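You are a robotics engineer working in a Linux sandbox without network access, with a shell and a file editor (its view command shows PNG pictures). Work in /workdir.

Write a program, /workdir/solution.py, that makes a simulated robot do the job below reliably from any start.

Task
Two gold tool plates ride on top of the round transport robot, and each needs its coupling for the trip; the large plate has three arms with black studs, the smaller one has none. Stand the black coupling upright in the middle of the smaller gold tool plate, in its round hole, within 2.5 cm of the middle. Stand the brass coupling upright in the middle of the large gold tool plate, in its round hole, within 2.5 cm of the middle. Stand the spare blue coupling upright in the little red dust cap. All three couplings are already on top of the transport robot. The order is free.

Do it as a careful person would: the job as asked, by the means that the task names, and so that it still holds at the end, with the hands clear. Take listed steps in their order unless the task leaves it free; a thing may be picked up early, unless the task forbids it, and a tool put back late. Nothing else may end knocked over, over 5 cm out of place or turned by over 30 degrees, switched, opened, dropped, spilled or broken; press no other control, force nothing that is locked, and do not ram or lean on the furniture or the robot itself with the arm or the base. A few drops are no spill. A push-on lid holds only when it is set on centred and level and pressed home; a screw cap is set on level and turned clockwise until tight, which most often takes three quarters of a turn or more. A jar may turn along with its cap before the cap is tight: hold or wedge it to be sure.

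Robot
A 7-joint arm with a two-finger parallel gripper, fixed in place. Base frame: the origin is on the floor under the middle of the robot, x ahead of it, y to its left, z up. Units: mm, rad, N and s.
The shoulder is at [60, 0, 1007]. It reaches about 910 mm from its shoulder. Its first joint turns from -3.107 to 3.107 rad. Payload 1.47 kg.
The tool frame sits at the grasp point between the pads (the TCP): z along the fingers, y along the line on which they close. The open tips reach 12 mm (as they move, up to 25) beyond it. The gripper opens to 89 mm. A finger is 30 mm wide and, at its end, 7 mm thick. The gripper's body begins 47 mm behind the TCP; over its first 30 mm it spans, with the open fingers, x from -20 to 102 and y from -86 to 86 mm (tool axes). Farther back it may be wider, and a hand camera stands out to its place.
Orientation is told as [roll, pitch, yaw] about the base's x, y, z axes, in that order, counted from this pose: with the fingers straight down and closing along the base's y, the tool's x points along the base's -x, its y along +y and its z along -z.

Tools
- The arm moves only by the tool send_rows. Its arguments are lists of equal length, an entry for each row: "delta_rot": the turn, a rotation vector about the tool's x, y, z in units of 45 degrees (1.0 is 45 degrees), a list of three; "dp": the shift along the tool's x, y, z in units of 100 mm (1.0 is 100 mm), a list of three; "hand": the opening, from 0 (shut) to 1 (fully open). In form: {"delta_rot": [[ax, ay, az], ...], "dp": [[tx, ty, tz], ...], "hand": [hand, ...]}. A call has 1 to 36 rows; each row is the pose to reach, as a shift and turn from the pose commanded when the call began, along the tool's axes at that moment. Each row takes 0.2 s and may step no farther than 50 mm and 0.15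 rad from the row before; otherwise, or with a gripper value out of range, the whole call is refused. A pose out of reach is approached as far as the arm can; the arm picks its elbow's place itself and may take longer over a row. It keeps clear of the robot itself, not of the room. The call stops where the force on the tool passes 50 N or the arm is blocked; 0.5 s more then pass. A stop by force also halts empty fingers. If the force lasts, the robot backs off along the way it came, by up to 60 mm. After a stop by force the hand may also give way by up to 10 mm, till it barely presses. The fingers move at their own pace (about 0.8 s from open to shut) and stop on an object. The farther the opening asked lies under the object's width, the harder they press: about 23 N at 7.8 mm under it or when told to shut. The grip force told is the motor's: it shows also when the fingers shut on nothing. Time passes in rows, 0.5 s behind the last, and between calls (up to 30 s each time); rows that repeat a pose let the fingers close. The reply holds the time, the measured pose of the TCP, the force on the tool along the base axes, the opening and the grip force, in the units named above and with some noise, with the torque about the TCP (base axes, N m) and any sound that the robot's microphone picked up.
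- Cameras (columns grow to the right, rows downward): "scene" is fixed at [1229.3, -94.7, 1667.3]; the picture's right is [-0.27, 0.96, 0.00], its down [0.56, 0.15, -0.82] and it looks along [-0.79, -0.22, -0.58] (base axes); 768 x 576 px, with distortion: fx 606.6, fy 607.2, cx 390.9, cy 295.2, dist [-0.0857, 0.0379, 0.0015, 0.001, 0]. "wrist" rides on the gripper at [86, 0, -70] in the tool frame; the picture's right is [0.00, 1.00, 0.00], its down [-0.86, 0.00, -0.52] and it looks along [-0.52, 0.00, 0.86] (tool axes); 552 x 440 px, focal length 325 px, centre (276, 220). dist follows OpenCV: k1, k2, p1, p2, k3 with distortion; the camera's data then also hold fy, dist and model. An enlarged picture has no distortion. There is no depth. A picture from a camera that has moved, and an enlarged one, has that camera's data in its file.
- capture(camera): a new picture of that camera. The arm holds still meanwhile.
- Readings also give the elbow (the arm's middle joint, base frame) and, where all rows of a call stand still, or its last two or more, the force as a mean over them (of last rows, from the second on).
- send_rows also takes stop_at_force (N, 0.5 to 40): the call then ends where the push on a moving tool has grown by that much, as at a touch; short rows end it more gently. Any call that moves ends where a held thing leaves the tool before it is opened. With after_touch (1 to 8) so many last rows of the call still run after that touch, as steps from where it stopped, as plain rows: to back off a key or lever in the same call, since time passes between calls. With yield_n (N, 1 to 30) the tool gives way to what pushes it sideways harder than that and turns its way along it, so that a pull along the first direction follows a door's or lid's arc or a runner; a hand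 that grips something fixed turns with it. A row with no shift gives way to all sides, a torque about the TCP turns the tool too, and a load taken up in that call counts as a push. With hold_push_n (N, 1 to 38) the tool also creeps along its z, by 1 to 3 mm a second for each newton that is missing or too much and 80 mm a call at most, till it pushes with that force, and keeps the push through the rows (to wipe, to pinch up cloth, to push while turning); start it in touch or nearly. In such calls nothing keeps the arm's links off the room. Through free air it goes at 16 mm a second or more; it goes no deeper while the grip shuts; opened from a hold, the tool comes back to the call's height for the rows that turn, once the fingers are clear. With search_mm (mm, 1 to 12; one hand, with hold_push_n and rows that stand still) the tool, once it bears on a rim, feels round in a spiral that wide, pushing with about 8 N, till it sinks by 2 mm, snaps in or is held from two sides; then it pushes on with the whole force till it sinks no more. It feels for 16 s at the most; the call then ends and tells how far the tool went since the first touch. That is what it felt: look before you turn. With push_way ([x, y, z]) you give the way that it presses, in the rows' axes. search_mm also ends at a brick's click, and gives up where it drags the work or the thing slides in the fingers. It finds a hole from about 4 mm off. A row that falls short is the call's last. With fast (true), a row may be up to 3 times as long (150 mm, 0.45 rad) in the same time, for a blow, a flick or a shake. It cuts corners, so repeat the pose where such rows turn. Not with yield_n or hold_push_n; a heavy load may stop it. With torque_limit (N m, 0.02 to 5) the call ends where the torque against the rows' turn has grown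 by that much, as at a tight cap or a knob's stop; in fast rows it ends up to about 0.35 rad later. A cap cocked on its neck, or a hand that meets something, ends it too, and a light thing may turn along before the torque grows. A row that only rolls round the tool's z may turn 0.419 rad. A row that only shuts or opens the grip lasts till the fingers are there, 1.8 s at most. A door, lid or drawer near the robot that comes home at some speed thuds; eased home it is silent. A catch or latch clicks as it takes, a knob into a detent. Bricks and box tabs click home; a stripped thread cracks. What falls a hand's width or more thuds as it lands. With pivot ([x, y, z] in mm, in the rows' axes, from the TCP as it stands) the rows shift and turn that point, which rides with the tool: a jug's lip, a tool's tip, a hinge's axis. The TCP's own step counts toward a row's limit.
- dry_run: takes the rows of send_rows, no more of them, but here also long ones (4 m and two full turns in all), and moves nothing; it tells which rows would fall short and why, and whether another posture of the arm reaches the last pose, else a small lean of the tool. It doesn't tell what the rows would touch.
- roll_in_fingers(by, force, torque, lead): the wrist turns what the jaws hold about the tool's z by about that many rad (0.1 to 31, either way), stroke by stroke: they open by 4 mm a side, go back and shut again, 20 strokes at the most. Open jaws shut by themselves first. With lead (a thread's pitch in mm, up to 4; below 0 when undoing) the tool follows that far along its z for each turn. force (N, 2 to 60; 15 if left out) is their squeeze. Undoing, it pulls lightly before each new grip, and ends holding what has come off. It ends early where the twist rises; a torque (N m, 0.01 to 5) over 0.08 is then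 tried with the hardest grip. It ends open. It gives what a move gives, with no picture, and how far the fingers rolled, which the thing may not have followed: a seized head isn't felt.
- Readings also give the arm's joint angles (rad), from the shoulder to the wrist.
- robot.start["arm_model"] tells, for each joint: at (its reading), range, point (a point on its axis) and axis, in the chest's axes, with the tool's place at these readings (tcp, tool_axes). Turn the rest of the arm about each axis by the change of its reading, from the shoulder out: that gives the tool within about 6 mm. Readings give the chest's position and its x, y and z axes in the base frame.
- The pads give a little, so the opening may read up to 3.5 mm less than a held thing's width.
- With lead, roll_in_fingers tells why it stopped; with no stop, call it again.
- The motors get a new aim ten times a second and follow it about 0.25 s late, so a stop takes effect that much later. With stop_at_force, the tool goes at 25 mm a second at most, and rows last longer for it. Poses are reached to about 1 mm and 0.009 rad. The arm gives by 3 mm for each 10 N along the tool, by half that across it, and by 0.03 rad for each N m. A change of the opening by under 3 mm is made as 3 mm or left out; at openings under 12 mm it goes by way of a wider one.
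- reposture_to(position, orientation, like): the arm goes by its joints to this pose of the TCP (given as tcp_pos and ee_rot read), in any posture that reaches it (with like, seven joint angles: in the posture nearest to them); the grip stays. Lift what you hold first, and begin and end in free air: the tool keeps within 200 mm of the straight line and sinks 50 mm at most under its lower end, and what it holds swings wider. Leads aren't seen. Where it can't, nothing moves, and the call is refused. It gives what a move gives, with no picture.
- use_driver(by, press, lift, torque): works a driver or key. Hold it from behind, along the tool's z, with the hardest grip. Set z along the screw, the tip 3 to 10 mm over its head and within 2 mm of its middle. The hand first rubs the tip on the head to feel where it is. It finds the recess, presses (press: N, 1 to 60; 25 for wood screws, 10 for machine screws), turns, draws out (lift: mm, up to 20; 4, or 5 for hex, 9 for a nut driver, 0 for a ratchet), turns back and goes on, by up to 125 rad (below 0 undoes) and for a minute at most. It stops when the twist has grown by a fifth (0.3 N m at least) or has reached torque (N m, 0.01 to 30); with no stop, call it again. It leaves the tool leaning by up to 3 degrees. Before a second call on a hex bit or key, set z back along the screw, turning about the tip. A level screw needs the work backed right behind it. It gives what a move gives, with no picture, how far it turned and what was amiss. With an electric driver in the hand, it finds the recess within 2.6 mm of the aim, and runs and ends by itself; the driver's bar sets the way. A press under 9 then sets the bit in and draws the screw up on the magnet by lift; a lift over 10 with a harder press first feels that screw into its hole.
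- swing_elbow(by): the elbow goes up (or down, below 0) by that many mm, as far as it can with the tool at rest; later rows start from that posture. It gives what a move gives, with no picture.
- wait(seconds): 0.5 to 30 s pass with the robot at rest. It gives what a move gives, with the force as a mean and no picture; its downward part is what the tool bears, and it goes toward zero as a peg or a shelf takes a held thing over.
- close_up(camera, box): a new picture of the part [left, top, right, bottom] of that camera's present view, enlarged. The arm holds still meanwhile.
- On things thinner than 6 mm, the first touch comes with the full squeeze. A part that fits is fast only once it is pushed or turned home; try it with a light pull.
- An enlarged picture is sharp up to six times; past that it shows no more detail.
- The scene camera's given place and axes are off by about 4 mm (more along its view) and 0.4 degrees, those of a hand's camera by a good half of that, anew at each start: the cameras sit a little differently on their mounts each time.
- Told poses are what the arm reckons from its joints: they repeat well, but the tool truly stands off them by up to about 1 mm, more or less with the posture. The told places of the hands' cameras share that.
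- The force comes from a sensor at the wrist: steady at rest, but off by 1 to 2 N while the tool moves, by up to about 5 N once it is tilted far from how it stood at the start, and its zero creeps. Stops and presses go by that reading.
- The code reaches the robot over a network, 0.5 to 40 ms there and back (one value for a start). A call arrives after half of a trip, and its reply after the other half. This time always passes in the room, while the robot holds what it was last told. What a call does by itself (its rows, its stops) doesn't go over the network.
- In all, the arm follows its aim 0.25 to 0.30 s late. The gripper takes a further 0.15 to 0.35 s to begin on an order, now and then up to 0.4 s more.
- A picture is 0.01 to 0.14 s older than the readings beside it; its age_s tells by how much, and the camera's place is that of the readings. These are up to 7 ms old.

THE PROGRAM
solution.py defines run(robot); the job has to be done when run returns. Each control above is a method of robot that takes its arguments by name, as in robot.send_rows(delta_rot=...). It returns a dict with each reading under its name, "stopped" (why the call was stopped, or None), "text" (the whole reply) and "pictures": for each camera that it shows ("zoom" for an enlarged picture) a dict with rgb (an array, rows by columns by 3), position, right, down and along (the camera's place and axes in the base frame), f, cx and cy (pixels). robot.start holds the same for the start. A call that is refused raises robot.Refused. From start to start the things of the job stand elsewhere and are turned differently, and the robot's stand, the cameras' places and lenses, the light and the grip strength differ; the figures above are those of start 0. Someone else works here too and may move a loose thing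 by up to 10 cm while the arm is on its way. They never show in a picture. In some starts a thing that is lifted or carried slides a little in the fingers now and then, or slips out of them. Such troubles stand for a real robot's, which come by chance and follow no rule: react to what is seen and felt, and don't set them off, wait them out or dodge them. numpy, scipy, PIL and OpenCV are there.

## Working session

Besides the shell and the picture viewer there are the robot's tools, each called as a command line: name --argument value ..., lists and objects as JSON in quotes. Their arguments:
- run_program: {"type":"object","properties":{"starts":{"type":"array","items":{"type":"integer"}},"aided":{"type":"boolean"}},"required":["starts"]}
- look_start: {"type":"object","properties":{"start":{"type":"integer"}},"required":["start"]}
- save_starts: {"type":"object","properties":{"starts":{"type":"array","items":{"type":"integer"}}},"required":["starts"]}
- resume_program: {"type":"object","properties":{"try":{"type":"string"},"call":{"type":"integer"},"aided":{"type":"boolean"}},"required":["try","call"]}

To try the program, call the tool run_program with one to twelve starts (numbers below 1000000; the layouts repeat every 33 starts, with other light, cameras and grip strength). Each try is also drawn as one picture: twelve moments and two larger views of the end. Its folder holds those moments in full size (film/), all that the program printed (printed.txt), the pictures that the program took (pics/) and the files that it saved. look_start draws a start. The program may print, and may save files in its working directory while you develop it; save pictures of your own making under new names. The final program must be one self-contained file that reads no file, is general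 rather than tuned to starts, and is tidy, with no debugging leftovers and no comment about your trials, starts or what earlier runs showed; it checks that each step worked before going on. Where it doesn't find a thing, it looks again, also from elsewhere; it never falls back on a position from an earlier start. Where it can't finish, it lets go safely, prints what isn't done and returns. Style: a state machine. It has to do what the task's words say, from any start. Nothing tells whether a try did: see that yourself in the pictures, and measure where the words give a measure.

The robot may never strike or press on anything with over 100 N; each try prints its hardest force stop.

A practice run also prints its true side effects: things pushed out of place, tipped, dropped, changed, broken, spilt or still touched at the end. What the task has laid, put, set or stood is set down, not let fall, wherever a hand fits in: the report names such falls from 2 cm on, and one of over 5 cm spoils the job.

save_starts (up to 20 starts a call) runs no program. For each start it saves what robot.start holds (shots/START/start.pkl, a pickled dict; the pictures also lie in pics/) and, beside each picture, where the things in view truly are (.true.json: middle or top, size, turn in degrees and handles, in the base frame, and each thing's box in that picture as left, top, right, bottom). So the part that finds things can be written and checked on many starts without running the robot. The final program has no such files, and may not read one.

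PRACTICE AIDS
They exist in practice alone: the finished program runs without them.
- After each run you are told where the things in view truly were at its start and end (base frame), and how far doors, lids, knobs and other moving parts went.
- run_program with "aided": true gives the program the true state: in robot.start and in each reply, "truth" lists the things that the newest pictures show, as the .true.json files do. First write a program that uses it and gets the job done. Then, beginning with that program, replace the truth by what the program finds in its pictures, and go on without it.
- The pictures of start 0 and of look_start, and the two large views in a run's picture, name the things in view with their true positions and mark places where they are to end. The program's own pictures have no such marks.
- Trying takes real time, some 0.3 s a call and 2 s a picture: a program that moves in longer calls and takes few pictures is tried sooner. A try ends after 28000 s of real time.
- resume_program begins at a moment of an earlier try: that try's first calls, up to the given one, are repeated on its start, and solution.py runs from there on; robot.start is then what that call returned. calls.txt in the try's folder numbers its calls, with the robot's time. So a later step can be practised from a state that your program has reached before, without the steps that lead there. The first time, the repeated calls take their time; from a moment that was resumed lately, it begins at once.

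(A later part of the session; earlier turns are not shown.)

View /workdir/v/m0.jpg

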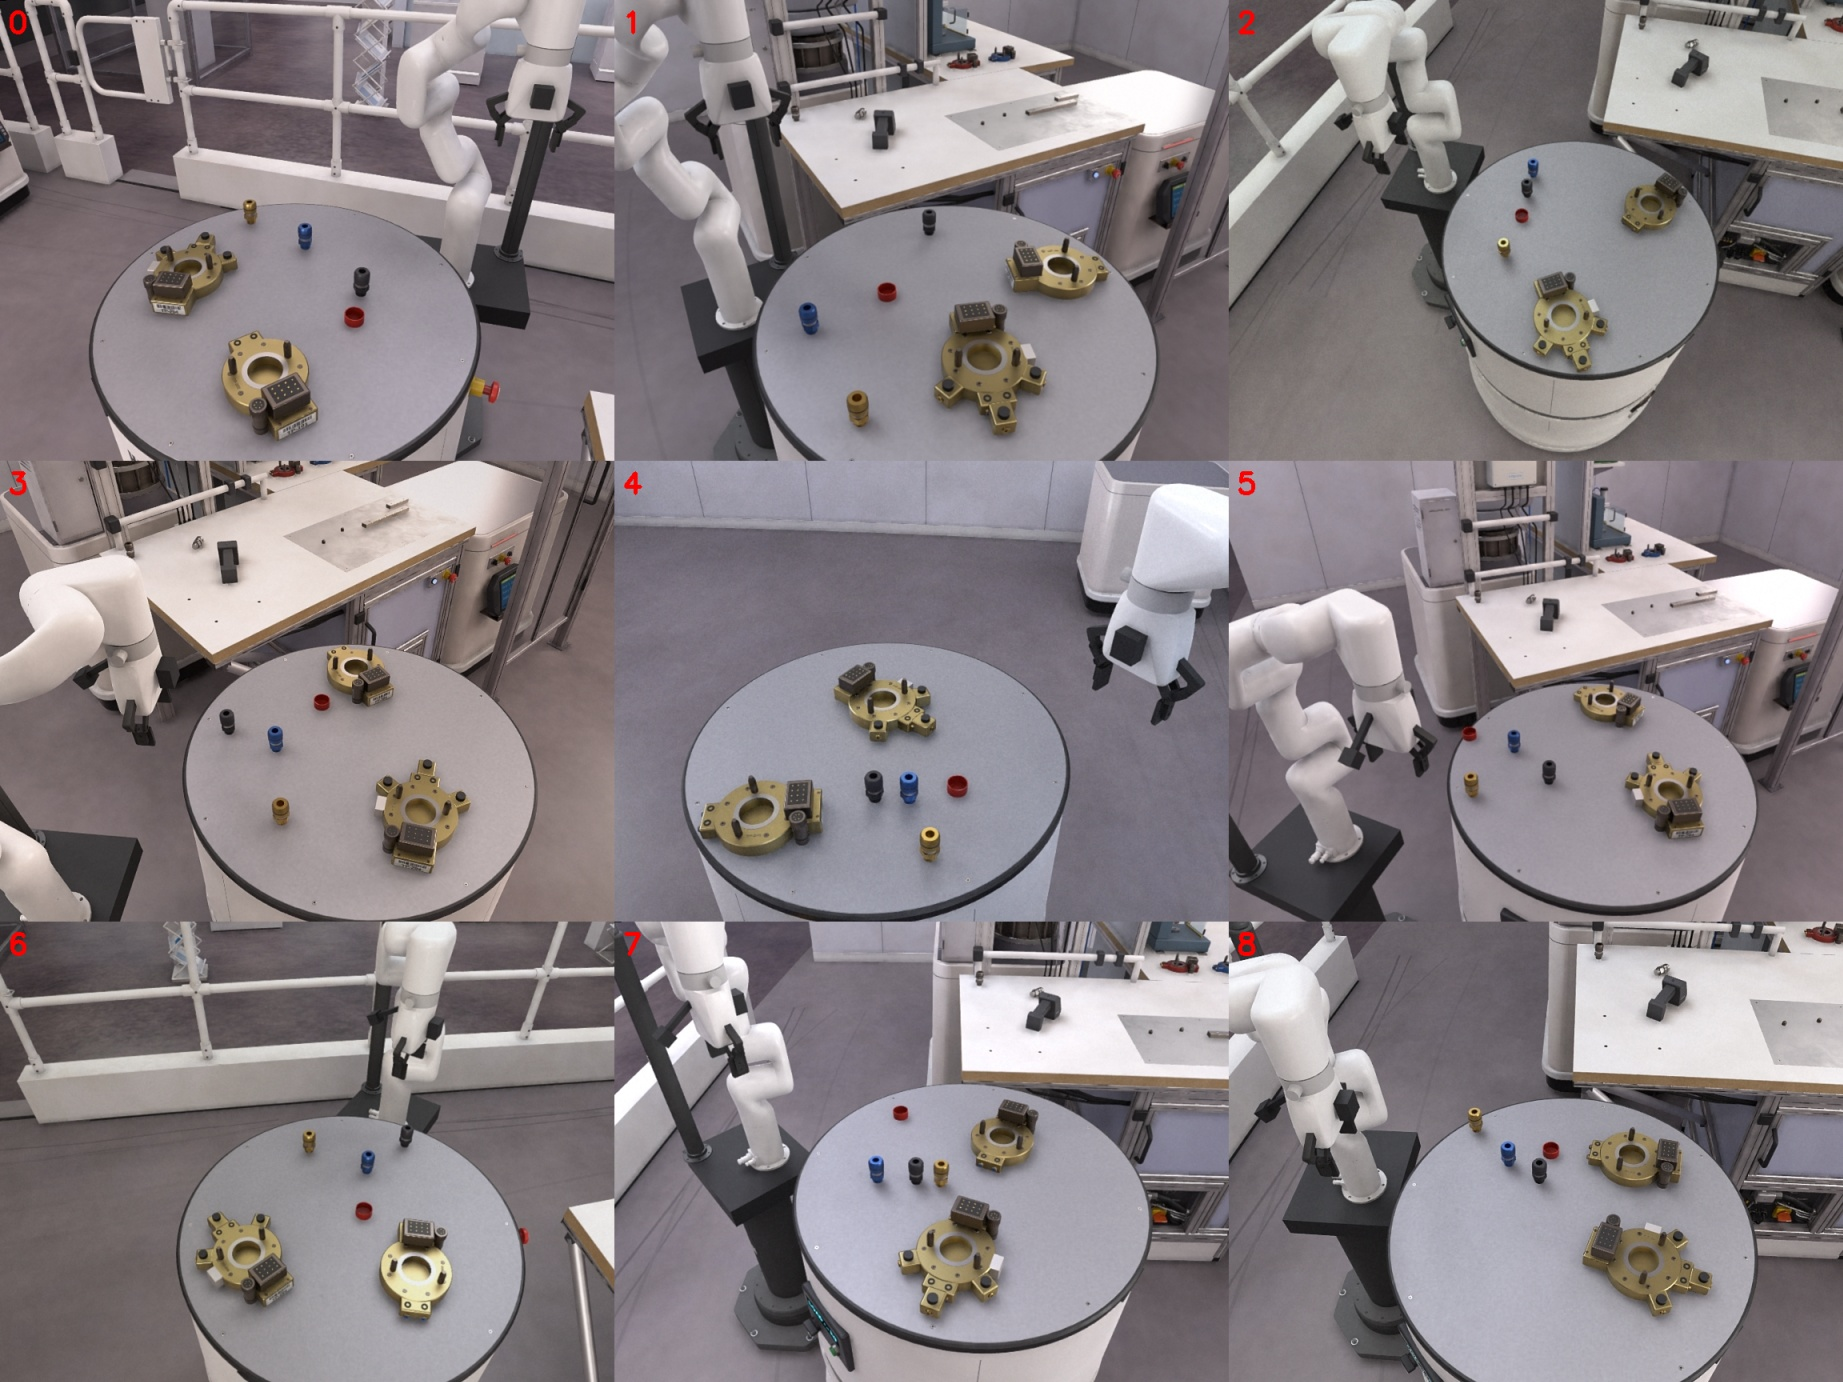

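View /workdir/v/m1.jpg

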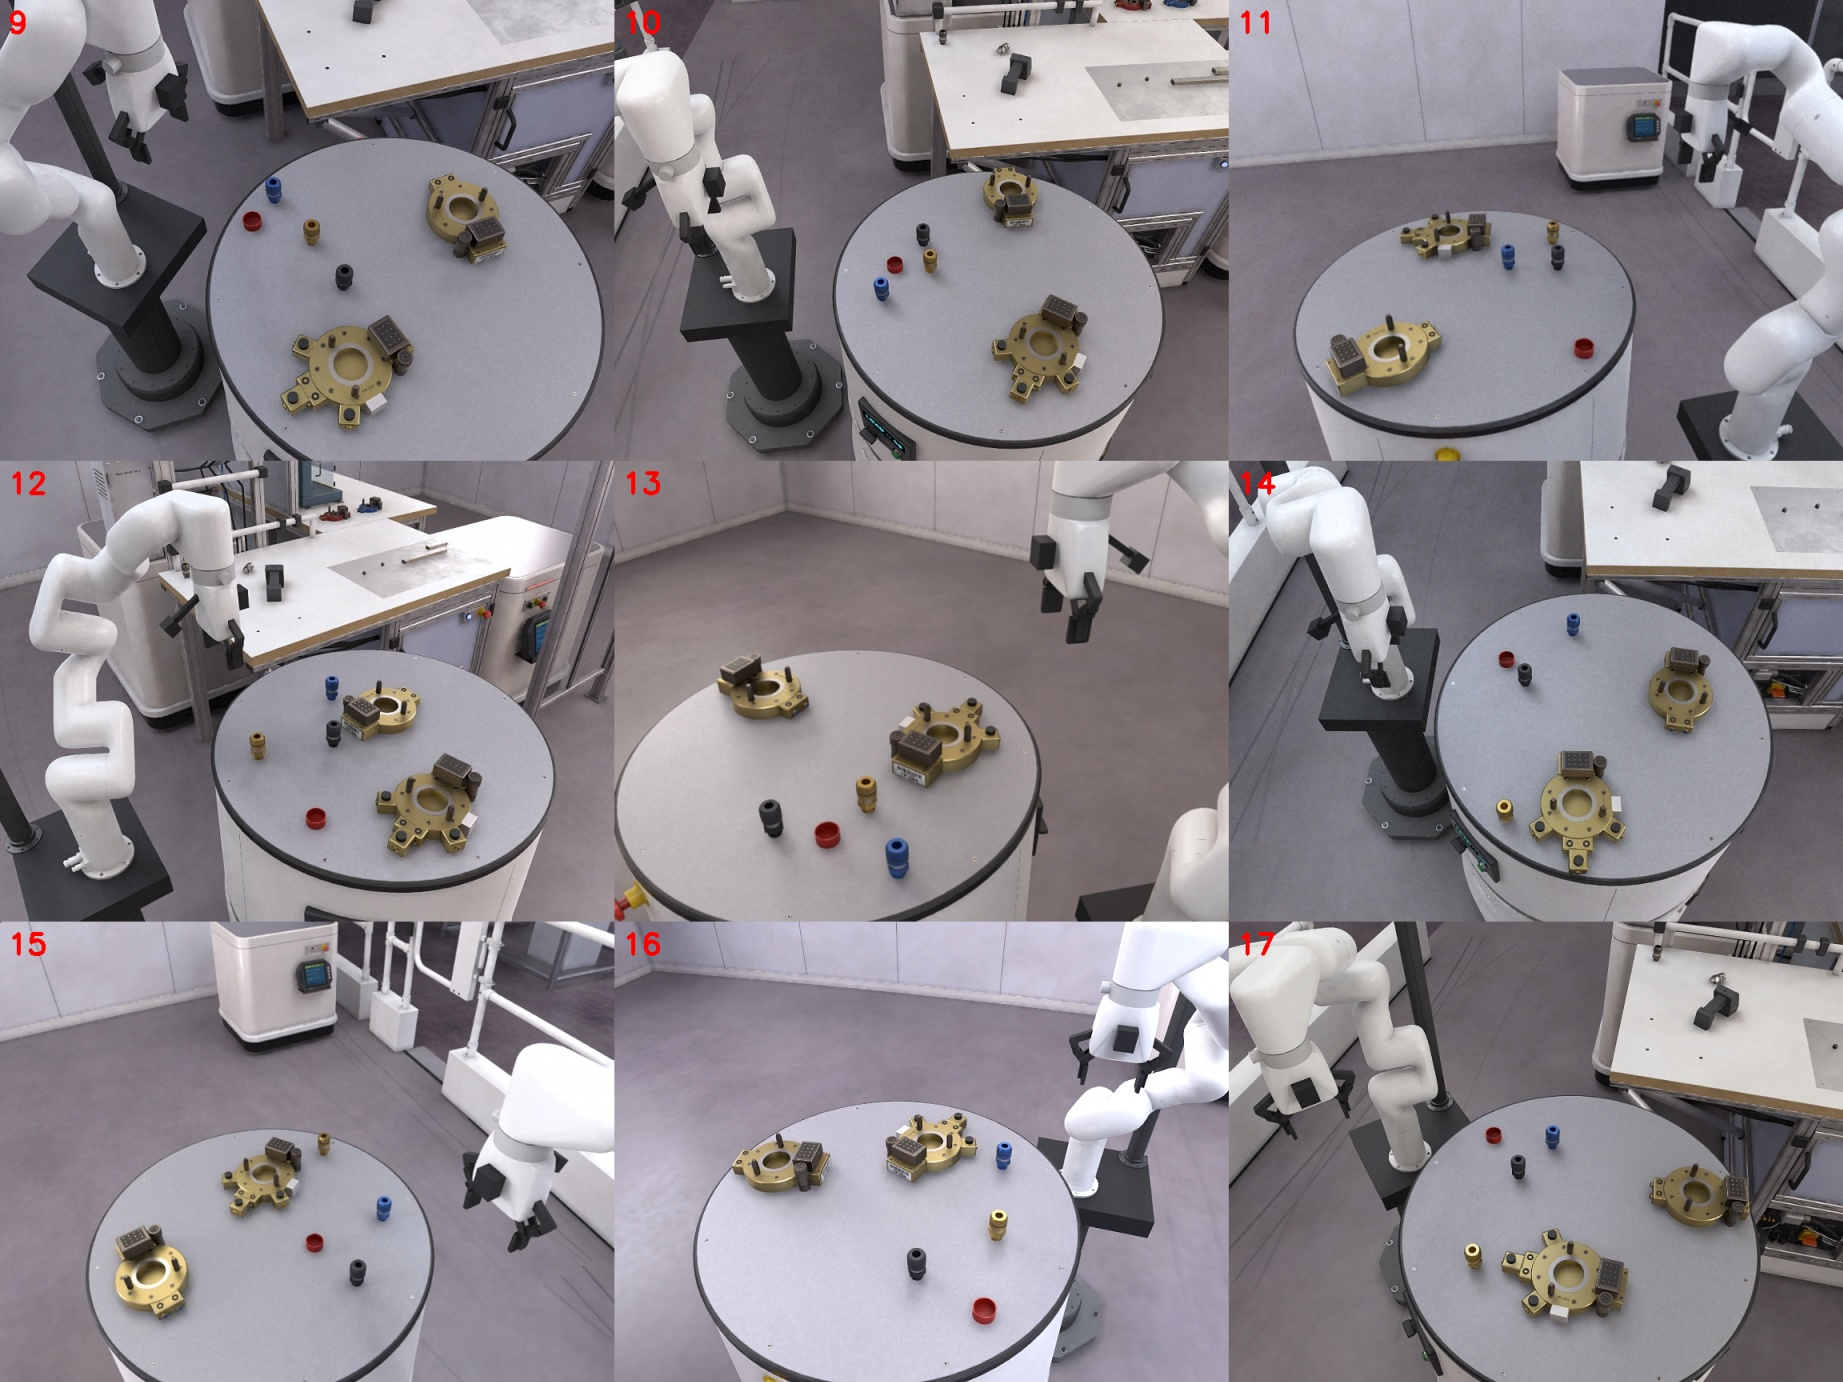

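View /workdir/v/m2.jpg

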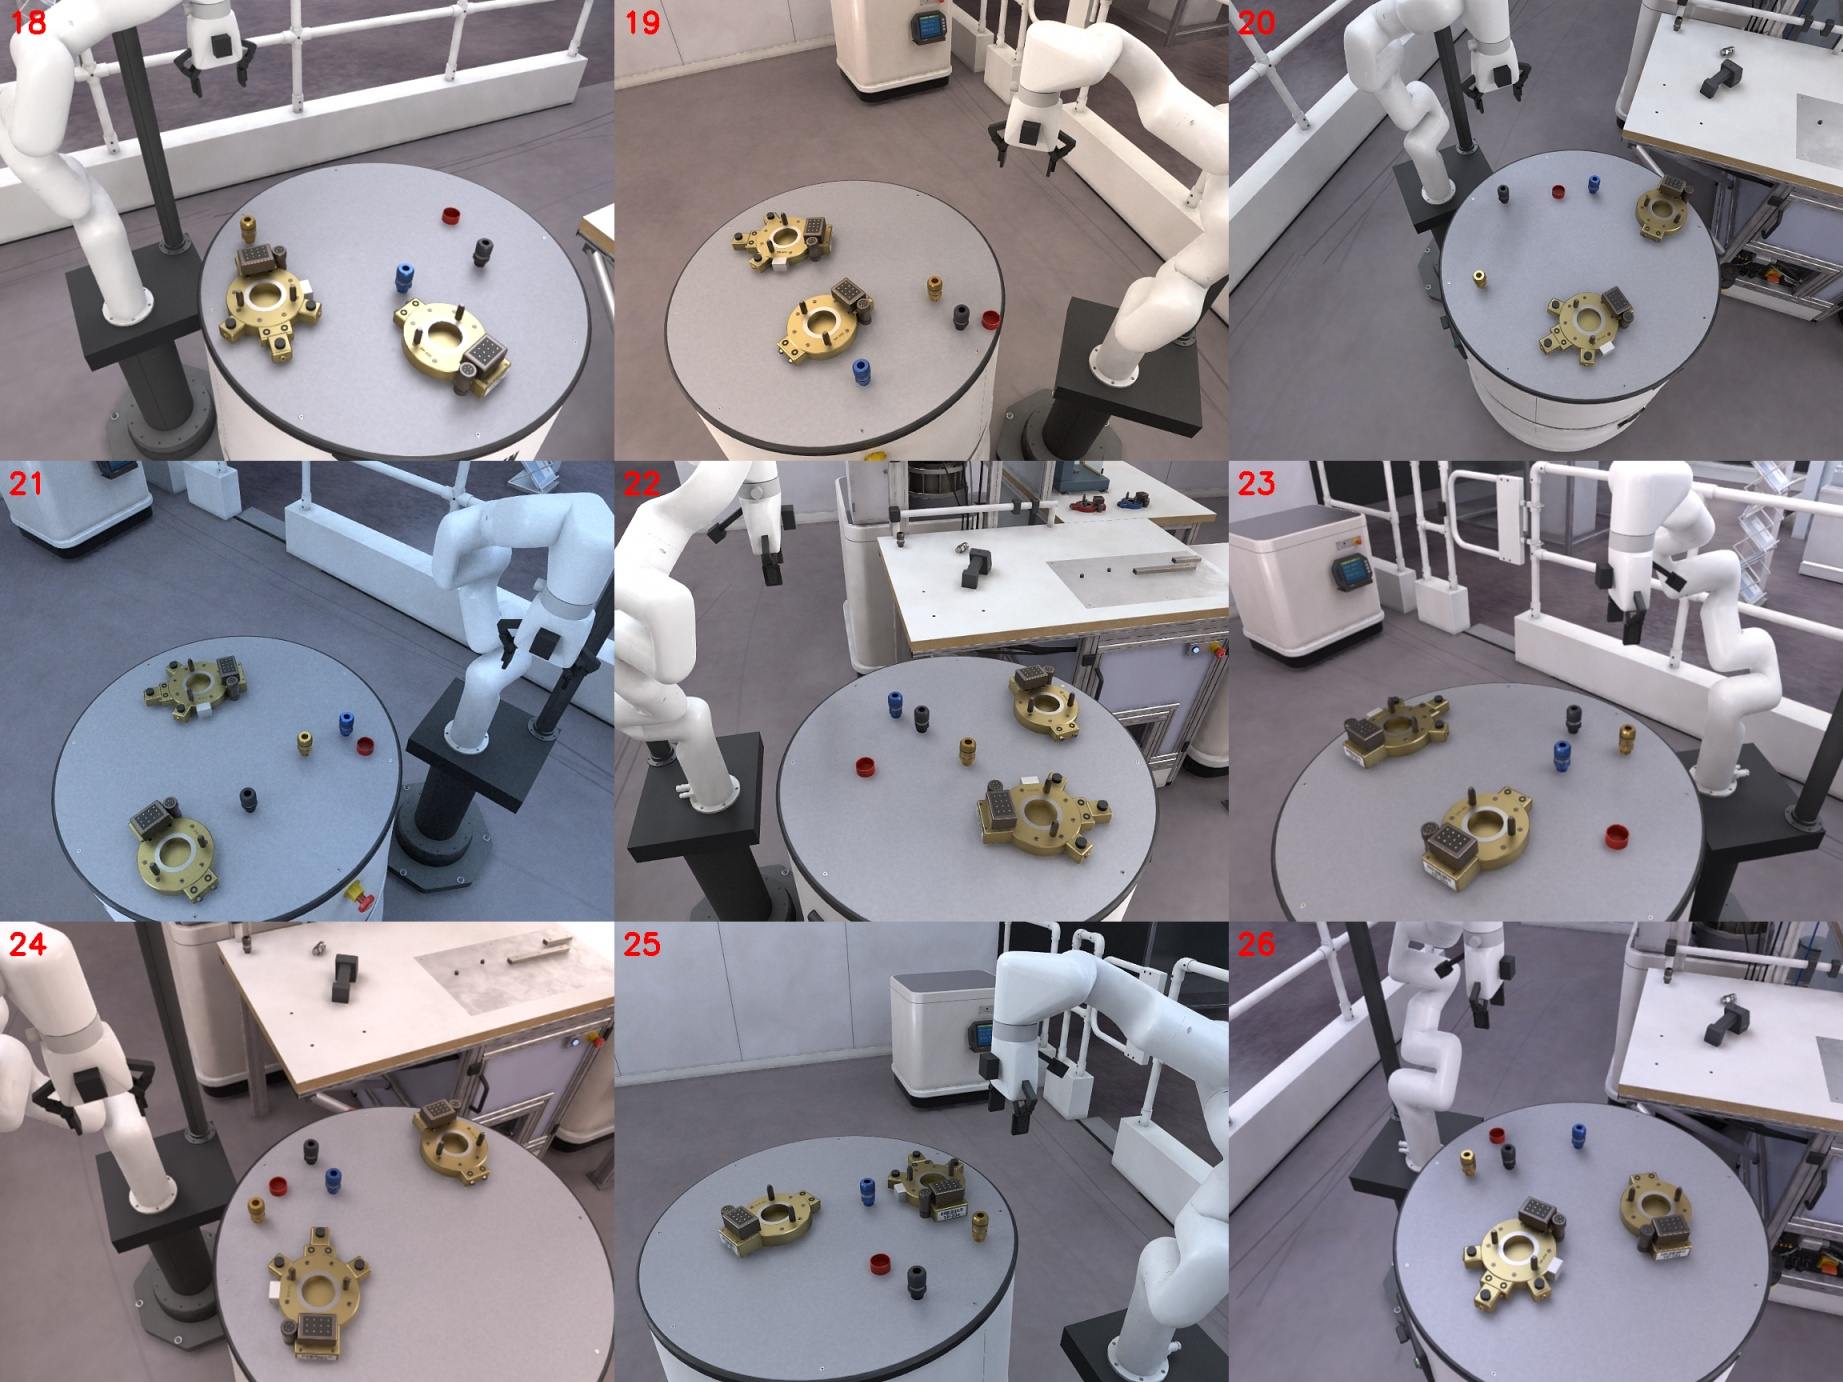

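View /workdir/v/m3.jpg

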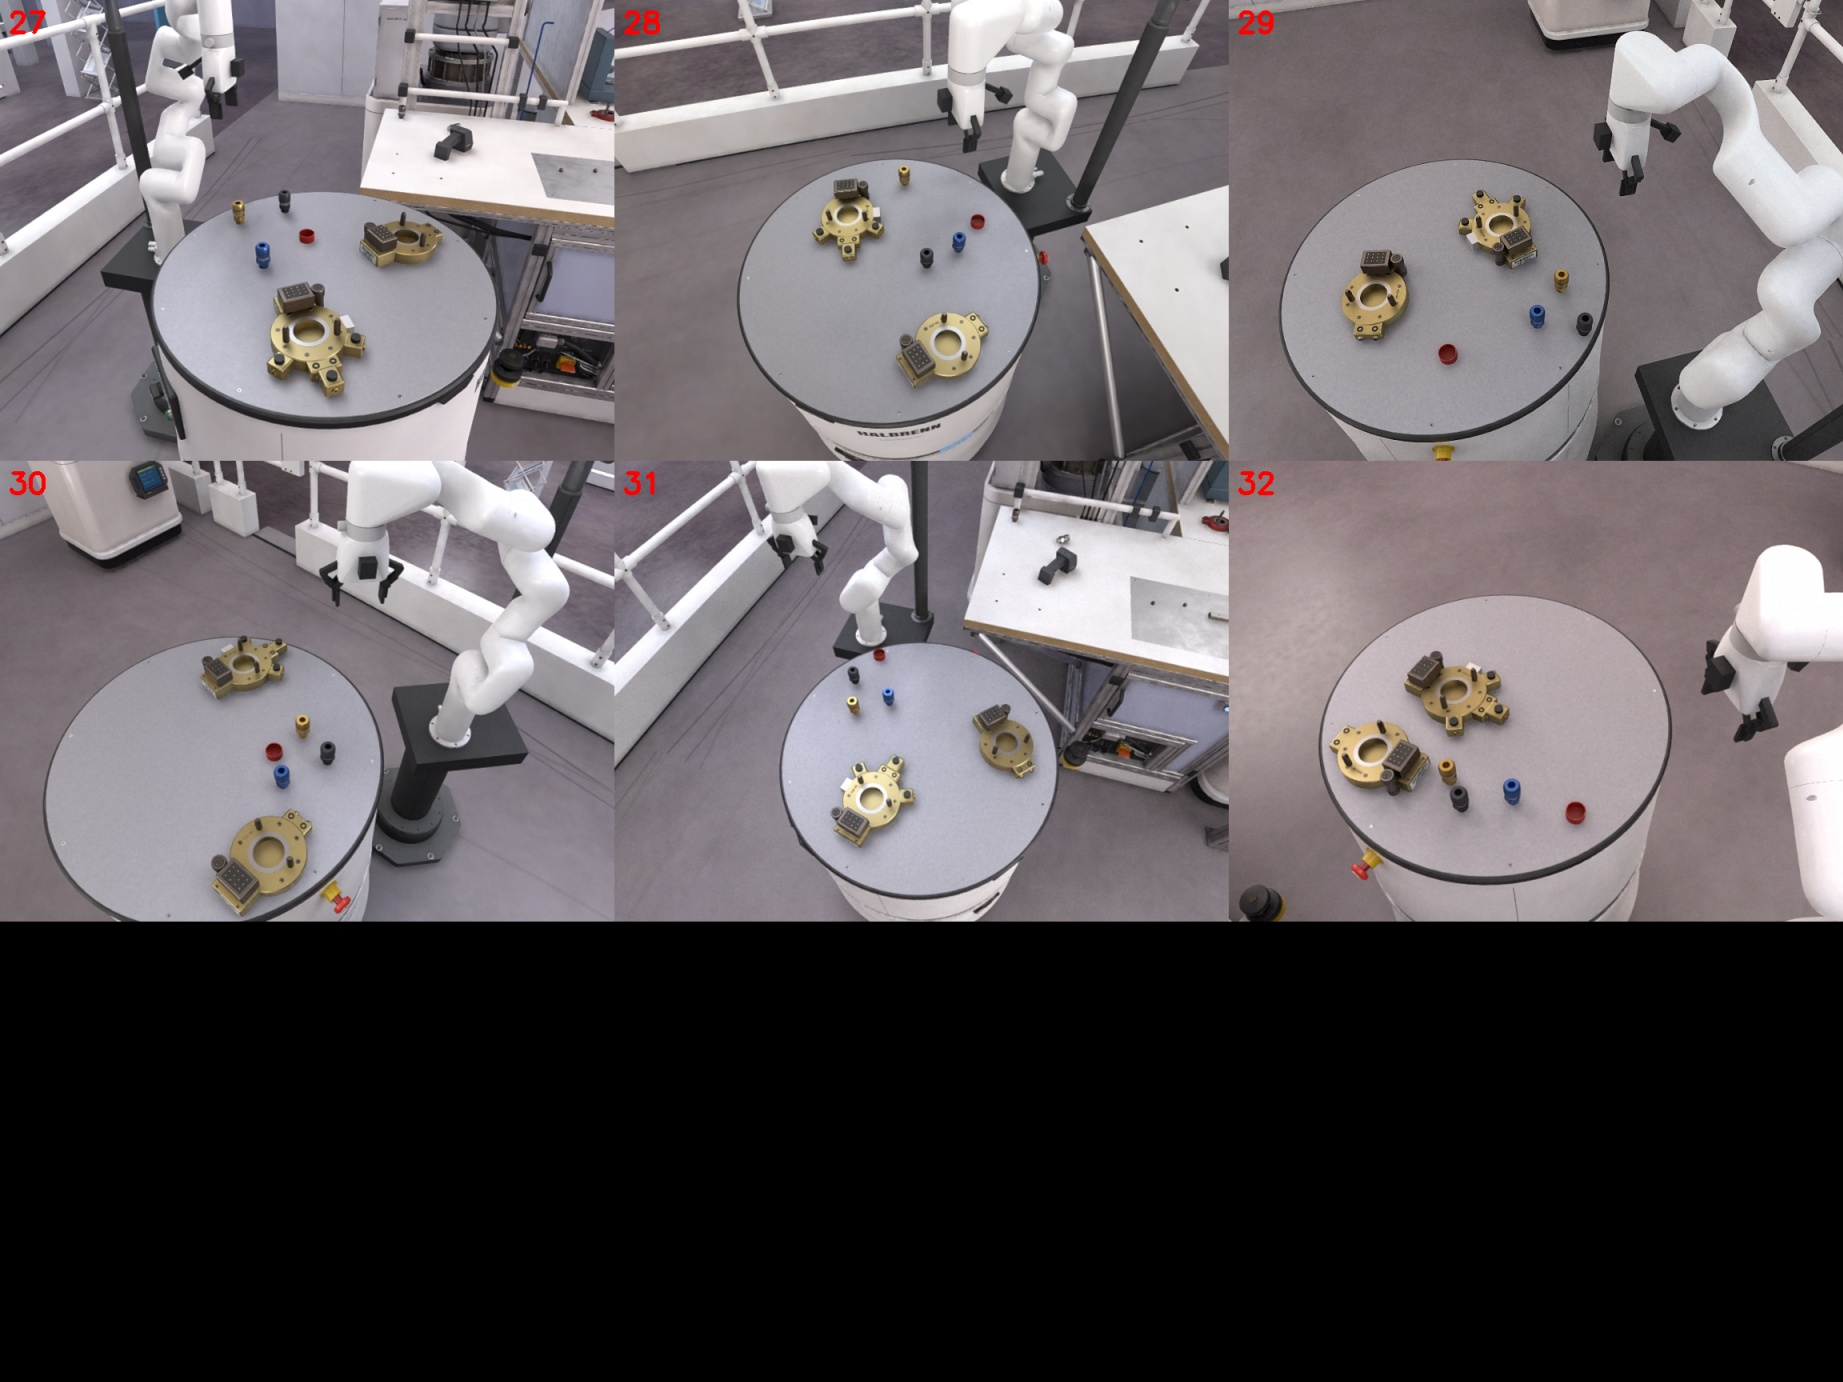

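```bash
cd /workdir; mkdir -p dev; cat > dev/base.py <<'E'
import numpy as np, cv2, pickle
from scipy.spatial.transform import Rotation as Rot
R0=np.diag([-1.,1,-1])
def pose_of(r): return np.array(r['tcp_pos'],float), Rot.from_euler('xyz',r['ee_rot']).as_matrix()@R0
def euler_of(R): return Rot.from_matrix(R@R0.T).as_euler('xyz').tolist()
def tool(az,tilt):
    z=np.array([np.sin(tilt)*np.cos(az),np.sin(tilt)*np.sin(az),-np.cos(tilt)])
    x=np.array([np.cos(tilt)*np.cos(az),np.cos(tilt)*np.sin(az),np.sin(tilt)])
    return np.column_stack([x,np.cross(z,x),z])
class Kin:
    def __init__(s,start):
        m=start['arm_model']; s.at=np.array(m['at']); s.rng=np.array(m['range'])
        c=np.array(start['chest position'])
        s.pt=np.array(m['point'])+c; s.ax=np.array(m['axis']); s.ax/=np.linalg.norm(s.ax,axis=1)[:,None]
        s.p=np.array(m['tcp'])+c; s.R=np.array(m['tool_axes']).T
    def fk(s,q):
        R=np.eye(3);t=np.zeros(3);P=[];A=[]
        for i in range(7):
            P.append(R@s.pt[i]+t);A.append(R@s.ax[i])
            r=cv2.Rodrigues(s.ax[i]*(q[i]-s.at[i]))[0]
            t=t+R@(s.pt[i]-r@s.pt[i]);R=R@r
        return R@s.p+t,R@s.R,np.array(P),np.array(A)
    def ik(s,p,R,q=None):
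        az=np.arctan2(p[1],p[0]-60)
        if q is None: q=np.array([az,0.2,0,1.5,0,0.9,0])
        q=np.array(q,float)
        for it in range(100):
            pp,RR,P,A=s.fk(q)
            e=np.r_[(p-pp)/300,cv2.Rodrigues(R@RR.T)[0].ravel()]
            if np.linalg.norm(e)<1e-3: return q,0
            J=np.vstack([np.cross(A,pp-P).T/300,A.T])
            d=J.T@np.linalg.solve(J@J.T+2e-3*np.eye(6),e)
            q=np.clip(q+d*min(1,.3/np.abs(d).max()),s.rng[:,0]+.03,s.rng[:,1]-.03)
        return q,np.linalg.norm(e)*300
class Arm:
    def __init__(s,robot):
        s.r=robot; s.last=robot.start; s.p,s.R=pose_of(robot.start); s.hand=1.; s.kin=Kin(robot.start)
    def move(s,p,R,hand=None,step=40,**kw):
        if hand is not None: s.hand=hand
        p=np.array(p,float)
        d=s.R.T@(p-s.p); w=Rot.from_matrix(s.R.T@R).as_rotvec()
        n=int(max(1,np.ceil(np.linalg.norm(d)/step),np.ceil(np.linalg.norm(w)/.13)))
        f=np.r_[np.arange(1,n+1)/n,1][:,None]
        s.last=s.r.send_rows(delta_rot=(f*w/(np.pi/4)).tolist(),dp=(f*d/100).tolist(),hand=[s.hand]*len(f),**kw)
        pm,Rm=pose_of(s.last)
        print('move',p.round(1),'err',(pm-p).round(1),Rot.from_matrix(R.T@Rm).as_rotvec().round(3),s.last['stopped'],np.round(s.last['joint angles'],2),s.last['opening'],s.last['contact_force'],list(s.last['pictures']))
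        if s.last['stopped'] or np.linalg.norm(pm-p)>3: s.p,s.R=pm,Rm
        else: s.p,s.R=p,R
        return s.last
    def repo(s,p,R):
        q,e=s.kin.ik(np.array(p,float),R)
        s.last=s.r.reposture_to(position=list(map(float,p)),orientation=euler_of(R),like=q.tolist())
        print('repo',q.round(2),e,s.last['text'])
        s.p,s.R=np.array(p,float),R
E
cat > dev/k.py <<'E'
from base import *
d=pickle.load(open('../shots/0/start.pkl','rb'));k=Kin(d)
p,R,P,A=k.fk(np.zeros(7));print(p.round(1),R.round(2),P.round(1),A.round(2),sep='\n')
for t in range(0,91,10):
    for z in (1095,1160):
        rs=[r for r in range(200,950,10) if k.ik(np.array([60+r,0,z]),tool(0,np.radians(t)))[1]==0]
        print(t,z,min(rs),max(rs),k.ik(np.array([60+min(rs),0,z]),tool(0,np.radians(t)))[0].round(2),end=' | ')
    print()
import json
for s in range(33):
    t=json.load(open(f'../shots/{s}/pics/000_scene.true.json'))['things']
    D={x['name']:x.get('centre',x.get('top')) for x in t}
    print(s,[int(np.hypot(D[n][0]-60,D[n][1])) for n in ('black coupling','tool plate','brass coupling','large tool plate','blue coupling','dust cap')],end=';')
E
cd dev; python3 k.py
```

```text
[ -41.1    0.  1889.3]
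[[-1.  0. -0.]
 [-0. -1. -0.]
 [-0. -0.  1.]]
[[  59.9    0.  1007. ]
 [  59.9    0.  1007. ]
 [  59.9   -0.  1299.9]
 [ 112.4   -0.  1300. ]
 [  34.9   -0.  1642.5]
 [  34.9   -0.  1642.5]
 [ -41.1    0.  1739.5]]
[[ 0.  0.  1.]
 [ 0.  1.  0.]
 [-0.  0.  1.]
 [-0.  1. -0.]
 [-0. -0.  1.]
 [-0.  1.  0.]
 [-0. -0.  1.]]
0 1095 200 630 [-0.   -0.94 -0.    2.39  0.    1.7  -0.  ] | 0 1160 200 580 [-0.   -0.85 -0.    2.15  0.    1.84 -0.  ] | 
10 1095 200 680 [-0.   -1.11 -0.    2.49  0.    1.59 -0.  ] | 10 1160 200 640 [-0.   -1.   -0.    2.25  0.    1.71 -0.  ] | 
20 1095 200 730 [-0.   -1.29 -0.    2.6   0.    1.48 -0.  ] | 20 1160 200 690 [-0.   -1.16 -0.    2.37  0.    1.59 -0.  ] | 
30 1095 200 780 [-0.   -1.48 -0.    2.72  0.    1.38 -0.  ] | 30 1160 200 740 [-0.   -1.33 -0.    2.49  0.    1.46 -0.  ] | 
40 1095 200 820 [-0.   -1.69 -0.    2.84  0.    1.3  -0.  ] | 40 1160 200 790 [-0.   -1.51 -0.    2.62  0.    1.33 -0.  ] | 
50 1095 200 850 [-0.   -1.93 -0.    2.96  0.    1.23 -0.  ] | 50 1160 200 830 [-0.   -1.69 -0.    2.75  0.    1.21 -0.  ] | 
60 1095 240 880 [-0.   -1.98 -0.    3.12  0.    0.96 -0.  ] | 60 1160 200 860 [-0.   -1.89 -0.    2.88  0.    1.11 -0.  ] | 
70 1095 360 890 [ 0.   -1.12 -0.    3.13  0.   -0.08 -0.  ] | 70 1160 230 880 [-0.   -1.98 -0.    3.04  0.    0.85 -0.  ] | 
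80 1095 390 900 [ 0.   -0.73 -0.    3.12  0.   -0.64 -0.  ] | 80 1160 340 890 [ 0.   -1.29 -0.    3.11  0.   -0.08 -0.  ] | 
90 1095 390 890 [ 0.   -0.43 -0.    3.13 -0.   -1.13 -0.  ] | 90 1160 370 890 [ 0.   -0.89 -0.    3.12  0.   -0.66 -0.  ] | 
0 [511, 780, 574, 742, 493, 581];1 [507, 781, 663, 736, 457, 497];2 [469, 774, 587, 820, 436, 516];3 [471, 802, 498, 752, 533, 680];4 [620, 762, 487, 755, 569, 514];5 [578, 776, 417, 842, 497, 393];6 [405, 766, 510, 834, 514, 639];7 [617, 715, 660, 806, 557, 464];8 [540, 718, 357, 812, 462, 538];9 [567, 765, 483, 644, 395, 363];10 [503, 714, 538, 818, 477, 463];11 [487, 736, 557, 790, 588, 383];12 [537, 665, 381, 708, 581, 514];13 [642, 821, 512, 441, 464, 562];14 [460, 780, 648, 726, 519, 395];15 [483, 839, 800, 808, 552, 600];16 [711, 791, 561, 478, 393, 711];17 [455, 800, 577, 690, 466, 341];18 [793, 758, 346, 458, 657, 749];19 [424, 685, 467, 829, 629, 363];20 [380, 766, 562, 780, 571, 488];21 [678, 838, 522, 711, 423, 413];22 [539, 795, 642, 805, 480, 466];23 [428, 709, 380, 753, 507, 568];24 [435, 712, 410, 589, 499, 402];25 [475, 751, 355, 487, 590, 531];26 [423, 726, 390, 630, 498, 339];27 [439, 757, 381, 805, 561, 557];28 [640, 808, 488, 682, 565, 473];29 [299, 735, 369, 568, 392, 559];30 [482, 703, 491, 579, 586, 567];31 [453, 782, 555, 806, 541, 372];32 [545, 740, 600, 737, 486, 390];
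```

```bash
cd /workdir; cat > dev/ex1.py <<'E'
def run(robot):
    a=Arm(robot); T={t['name']:np.array(t.get('centre',t.get('top'))) for t in robot.start['truth']} if isinstance(robot.start['truth'],list) else None
    print(robot.start['truth'])
    out=[]
    def snap(tag,cam,box=None):
        r=robot.capture(camera=cam) if box is None else robot.close_up(camera=cam,box=box)
        p=list(r['pictures'].values())[0]
        out.append(dict(tag=tag,pic=p,tcp=r['tcp_pos'],rot=r['ee_rot'],opening=r['opening']))
        return p
    def proj(p,X):
        d=np.array(X)-p['position']; z=d@p['along']
        return np.array([p['cx']+p['f']*(d@p['right'])/z,p['cy']+p['f']*(d@p['down'])/z])
    def box(p,X,h):
        u=proj(p,X); H,W=p['rgb'].shape[:2]; w=h*W/H
        l=np.clip(u[0]-w,0,W-2*w);t=np.clip(u[1]-h,0,H-2*h)
        return [int(l),int(t),int(l+2*w),int(t+2*h)]
    sc=robot.start['pictures']['scene']
    for n in T: snap('scene '+n,'scene',box(sc,T[n],80 if 'plate' in n else 48))
    a.repo([450,-250,1270],tool(-.5,.4))
    snap('first','wrist')
    def view(n,X,az,tilt,dist,h):
        R=tool(az,tilt); al=R@np.array([-.52,0,.86]); cam=X-al*dist
        p=cam-R@np.array([86,0,-70.])
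        p[2]=max(p[2],1150)
        a.move(p,R); w=snap('wrist '+n,'wrist'); snap('zoom '+n,'wrist',box(w,X,h))
    for n in ('tool plate','large tool plate'):
        X=T[n]; az=np.arctan2(X[1],X[0]-60)
        view(n,X,az,.9,200,200)
        view(n,X,az,1.3,230,170)
        view(n,X,az+.7,1.2,220,170)
        view(n,X,az-.7,1.2,220,170)
        view(n,X,az,.7,210,170)
    for n in ('brass coupling','blue coupling','black coupling','dust cap'):
        X=T[n]; az=np.arctan2(X[1],X[0]-60)
        view(n,X,az,.55,190,60)
        view(n,X,az,1.25,230,60)
    # hand seen by the scene camera
    P=np.array([640,-250,1250.])
    for az,t in ((-1.3,.9),(0.27,.96)):
        a.move(P,tool(az,t),hand=1)
        for h in (1,.55,.34,0):
            a.move(P,tool(az,t),hand=h); robot.wait(seconds=1)
            snap('hand','scene',box(sc,P-60*a.R[:,2],130)); snap('hand','wrist')
    pickle.dump(out,open('ex1.pkl','wb'))
E
cat dev/base.py dev/ex1.py > solution.py
```

```text
(no output)
```

run_program --starts '[0]' --aided true

```text
start 0: the program crashed; ended at 0 s after 1 calls; force stops 0; side effects: none; picture: runs/003_start0/film.png
truly, at the start (base frame, mm): black coupling middle [530.0, -201.0, 1067.0], turned -119.0 degrees; tool plate middle [780.0, -301.0, 1070.0], turned 45.0 degrees; brass coupling middle [348.0, -497.0, 1067.0], turned -37.0 degrees; large tool plate middle [566.0, -543.0, 1070.0], turned 7.0 degrees; blue coupling middle [412.0, -346.0, 1067.0], turned -87.0 degrees; dust cap top [606.0, -199.0, 1044.0], turned 71.0 degrees
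truly, at the end (base frame, mm): black coupling middle [530.0, -201.0, 1067.0], turned -119.0 degrees; tool plate middle [780.0, -301.0, 1070.0], turned 45.0 degrees; brass coupling middle [348.0, -497.0, 1067.0], turned -37.0 degrees; large tool plate middle [566.0, -543.0, 1070.0], turned 7.0 degrees; blue coupling middle [412.0, -346.0, 1067.0], turned -87.0 degrees; dust cap top [606.0, -199.0, 1044.0], turned 71.0 degrees
[{'name': 'black coupling', 'centre': [530.0, -201.0, 1067.0], 'size': [30.0, 31.0, 55.0], 'yaw': -119.0, 'tilt': 0, 'foot_top_z': [1040.0, 1095.0]}, {'name': 'tool plate', 'centre': [780.0, -301.0, 1070.0], 'size': [192.0, 136.0, 61.0], 'yaw': 45.0, 'tilt': 0, 'foot_top_z': [1040.0, 1101.0]}, {'name': 'brass coupling', 'centre': [348.0, -497.0, 1067.0], 'size': [30.0, 31.0, 55.0], 'yaw': -37.0, 'tilt': 0, 'foot_top_z': [1040.0, 1095.0]}, {'name': 'large tool plate', 'centre': [566.0, -543.0, 1070.0], 'size': [227.0, 180.0, 61.0], 'yaw': 7.0, 'tilt': 0, 'foot_top_z': [1040.0, 1101.0]}, {'name': 'blue coupling', 'centre': [412.0, -346.0, 1067.0], 'size': [30.0, 31.0, 55.0], 'yaw': -87.0, 'tilt': 0, 'foot_top_z': [1040.0, 1095.0]}, {'name': 'dust cap', 'top': [606.0, -199.0, 1044.0], 'size': [22.0, 22.0], 'yaw': 71.0}]
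Traceback (most recent call last):
  File "solution.py", line 72, in run
    for n in T: snap('scene '+n,'scene',box(sc,T[n],80 if 'plate' in n else 48))
                ~~~~^^^^^^^^^^^^^^^^^^^^^^^^^^^^^^^^^^^^^^^^^^^^^^^^^^^^^^^^^^^^
  File "solution.py", line 62, in snap
    out.append(dict(tag=tag,pic=p,tcp=r['tcp_pos'],rot=r['ee_rot'],opening=r['opening']))
                                      ~^^^^^^^^^^^
KeyError: 'tcp_pos'
```

run_program --starts '[0]' --aided true

```text
start 0: the program ran to its end; ended at 75 s after 96 calls; force stops 0; side effects: none; picture: runs/004_start0/film.png
truly, at the start (base frame, mm): black coupling middle [530.0, -201.0, 1067.0], turned -119.0 degrees; tool plate middle [780.0, -301.0, 1070.0], turned 45.0 degrees; brass coupling middle [348.0, -497.0, 1067.0], turned -37.0 degrees; large tool plate middle [566.0, -543.0, 1070.0], turned 7.0 degrees; blue coupling middle [412.0, -346.0, 1067.0], turned -87.0 degrees; dust cap top [606.0, -199.0, 1044.0], turned 71.0 degrees
truly, at the end (base frame, mm): black coupling middle [530.0, -201.0, 1067.0], turned -119.0 degrees; tool plate middle [780.0, -301.0, 1070.0], turned 45.0 degrees; brass coupling middle [348.0, -497.0, 1067.0], turned -37.0 degrees; large tool plate middle [566.0, -543.0, 1070.0], turned 7.0 degrees; blue coupling middle [412.0, -346.0, 1067.0], turned -87.0 degrees; dust cap top [606.0, -199.0, 1044.0], turned 71.0 degrees; dust cap middle [606.0, -199.0, 1049.0], turned 71.0 degrees; transport robot stop button middle [651.0, 54.0, 975.0], slid to 0.0 (shut 0.0, open 8.0)
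truly, parts that move: transport robot stop button slides from 0 (shut) to 8 (open) mm: 0 at the start, 0 to 0 on the way, 0 at the end
8  2.08  1.9  -0.75  1.05  0.5 ] 88.8 [0.3, -0.3, -0.5] []
move [ 292.5 -401.2 1150. ] err [-0.5  0.1  0. ] [-0.001  0.002 -0.   ] None [-3.04  1.22  2.26  2.58 -1.9   0.79  1.2 ] 88.8 [0.1, -0.6, -0.6] []
move [ 385.  -319.4 1153.3] err [0.4 0.2 0.7] [ 0.001 -0.002  0.002] None [-2.52  0.96  2.33  2.09 -1.    1.35  0.7 ] 88.8 [0.1, 0.0, -0.6] []
move [ 333.1 -268.4 1150. ] err [-0.6  0.3 -0.3] [0.002 0.003 0.001] None [-2.78  1.62  2.45  2.81 -1.75  1.1   1.03] 88.8 [0.3, -0.8, -0.2] []
move [ 495.1 -186.1 1153.3] err [-0.   0.3  0.7] [ 0.002 -0.002 -0.   ] None [-2.07  0.96  2.28  2.04 -1.04  1.36  0.71] 88.8 [0.0, 0.2, -0.2] []
move [ 428.2 -157.5 1150. ] err [-0.5 -0.3 -0.2] [0.001 0.003 0.001] None [-2.51  1.44  2.41  2.76 -1.75  0.91  1.09] 88.8 [0.1, -0.7, 0.1] []
move [ 570.4 -186.  1150. ] err [ 0.5  0.  -0.1] [ 0.003 -0.001 -0.002] None [-1.82  0.85  2.06  1.85 -1.07  1.28  0.65] 88.8 [0.1, -0.2, -0.3] []
move [ 502.  -161.1 1150. ] err [-0.7  0.5 -0.1] [-0.001  0.001  0.   ] None [-2.33  1.19  2.25  2.57 -1.91  0.78  1.22] 88.8 [-0.1, -0.5, -0.1] []
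move [ 640. -250. 1250.] err [-0.5 -0.3  0.8] [0.003 0.    0.003] None [-0.95  0.48  1.23  1.2  -1.35  1.6   1.36] 88.8 [0.2, -0.7, -0.7] []
move [ 640. -250. 1250.] err [-0.5  0.  -0.2] [0.004 0.001 0.001] None [-0.95  0.48  1.24  1.2  -1.35  1.6   1.36] 88.8 [0.2, -0.3, -0.6] []
move [ 640. -250. 1250.] err [-0.5  0.  -0.2] [0.004 0.001 0.001] None [-0.95  0.48  1.24  1.2  -1.35  1.6   1.36] 48.9 [0.2, -0.4, -0.5] []
move [ 640. -250. 1250.] err [-0.5  0.  -0.2] [0.004 0.001 0.001] None [-0.95  0.48  1.24  1.2  -1.35  1.6   1.36] 30.0 [0.2, -0.4, -0.5] []
move [ 640. -250. 1250.] err [-0.5  0.  -0.2] [0.004 0.001 0.001] None [-0.95  0.48  1.24  1.2  -1.35  1.6   1.36] 0.0 [0.1, -0.4, -0.5] []
move [ 640. -250. 1250.] err [ 0.   0.  -0.5] [ 0.005 -0.002  0.001] None [-1.61  1.1   1.99  1.48 -0.9   1.05 -0.21] 88.8 [-0.4, -0.7, 0.6] []
move [ 640. -250. 1250.] err [ 0.1  0.2 -0.3] [ 0.005 -0.002  0.001] None [-1.61  1.1   1.99  1.48 -0.9   1.05 -0.21] 88.8 [-0.3, -0.5, 0.6] []
move [ 640. -250. 1250.] err [ 0.1  0.2 -0.3] [ 0.005 -0.002  0.001] None [-1.61  1.1   1.99  1.48 -0.9   1.05 -0.21] 48.9 [-0.3, -0.5, 0.6] []
move [ 640. -250. 1250.] err [ 0.1  0.2 -0.3] [ 0.005 -0.002  0.001] None [-1.61  1.1   1.99  1.48 -0.9   1.05 -0.21] 30.0 [-0.3, -0.5, 0.6] []
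move [ 640. -250. 1250.] err [ 0.1  0.2 -0.3] [ 0.005 -0.002  0.001] None [-1.61  1.1   1.99  1.48 -0.9   1.05 -0.21] 0.0 [-0.3, -0.5, 0.7] []
```

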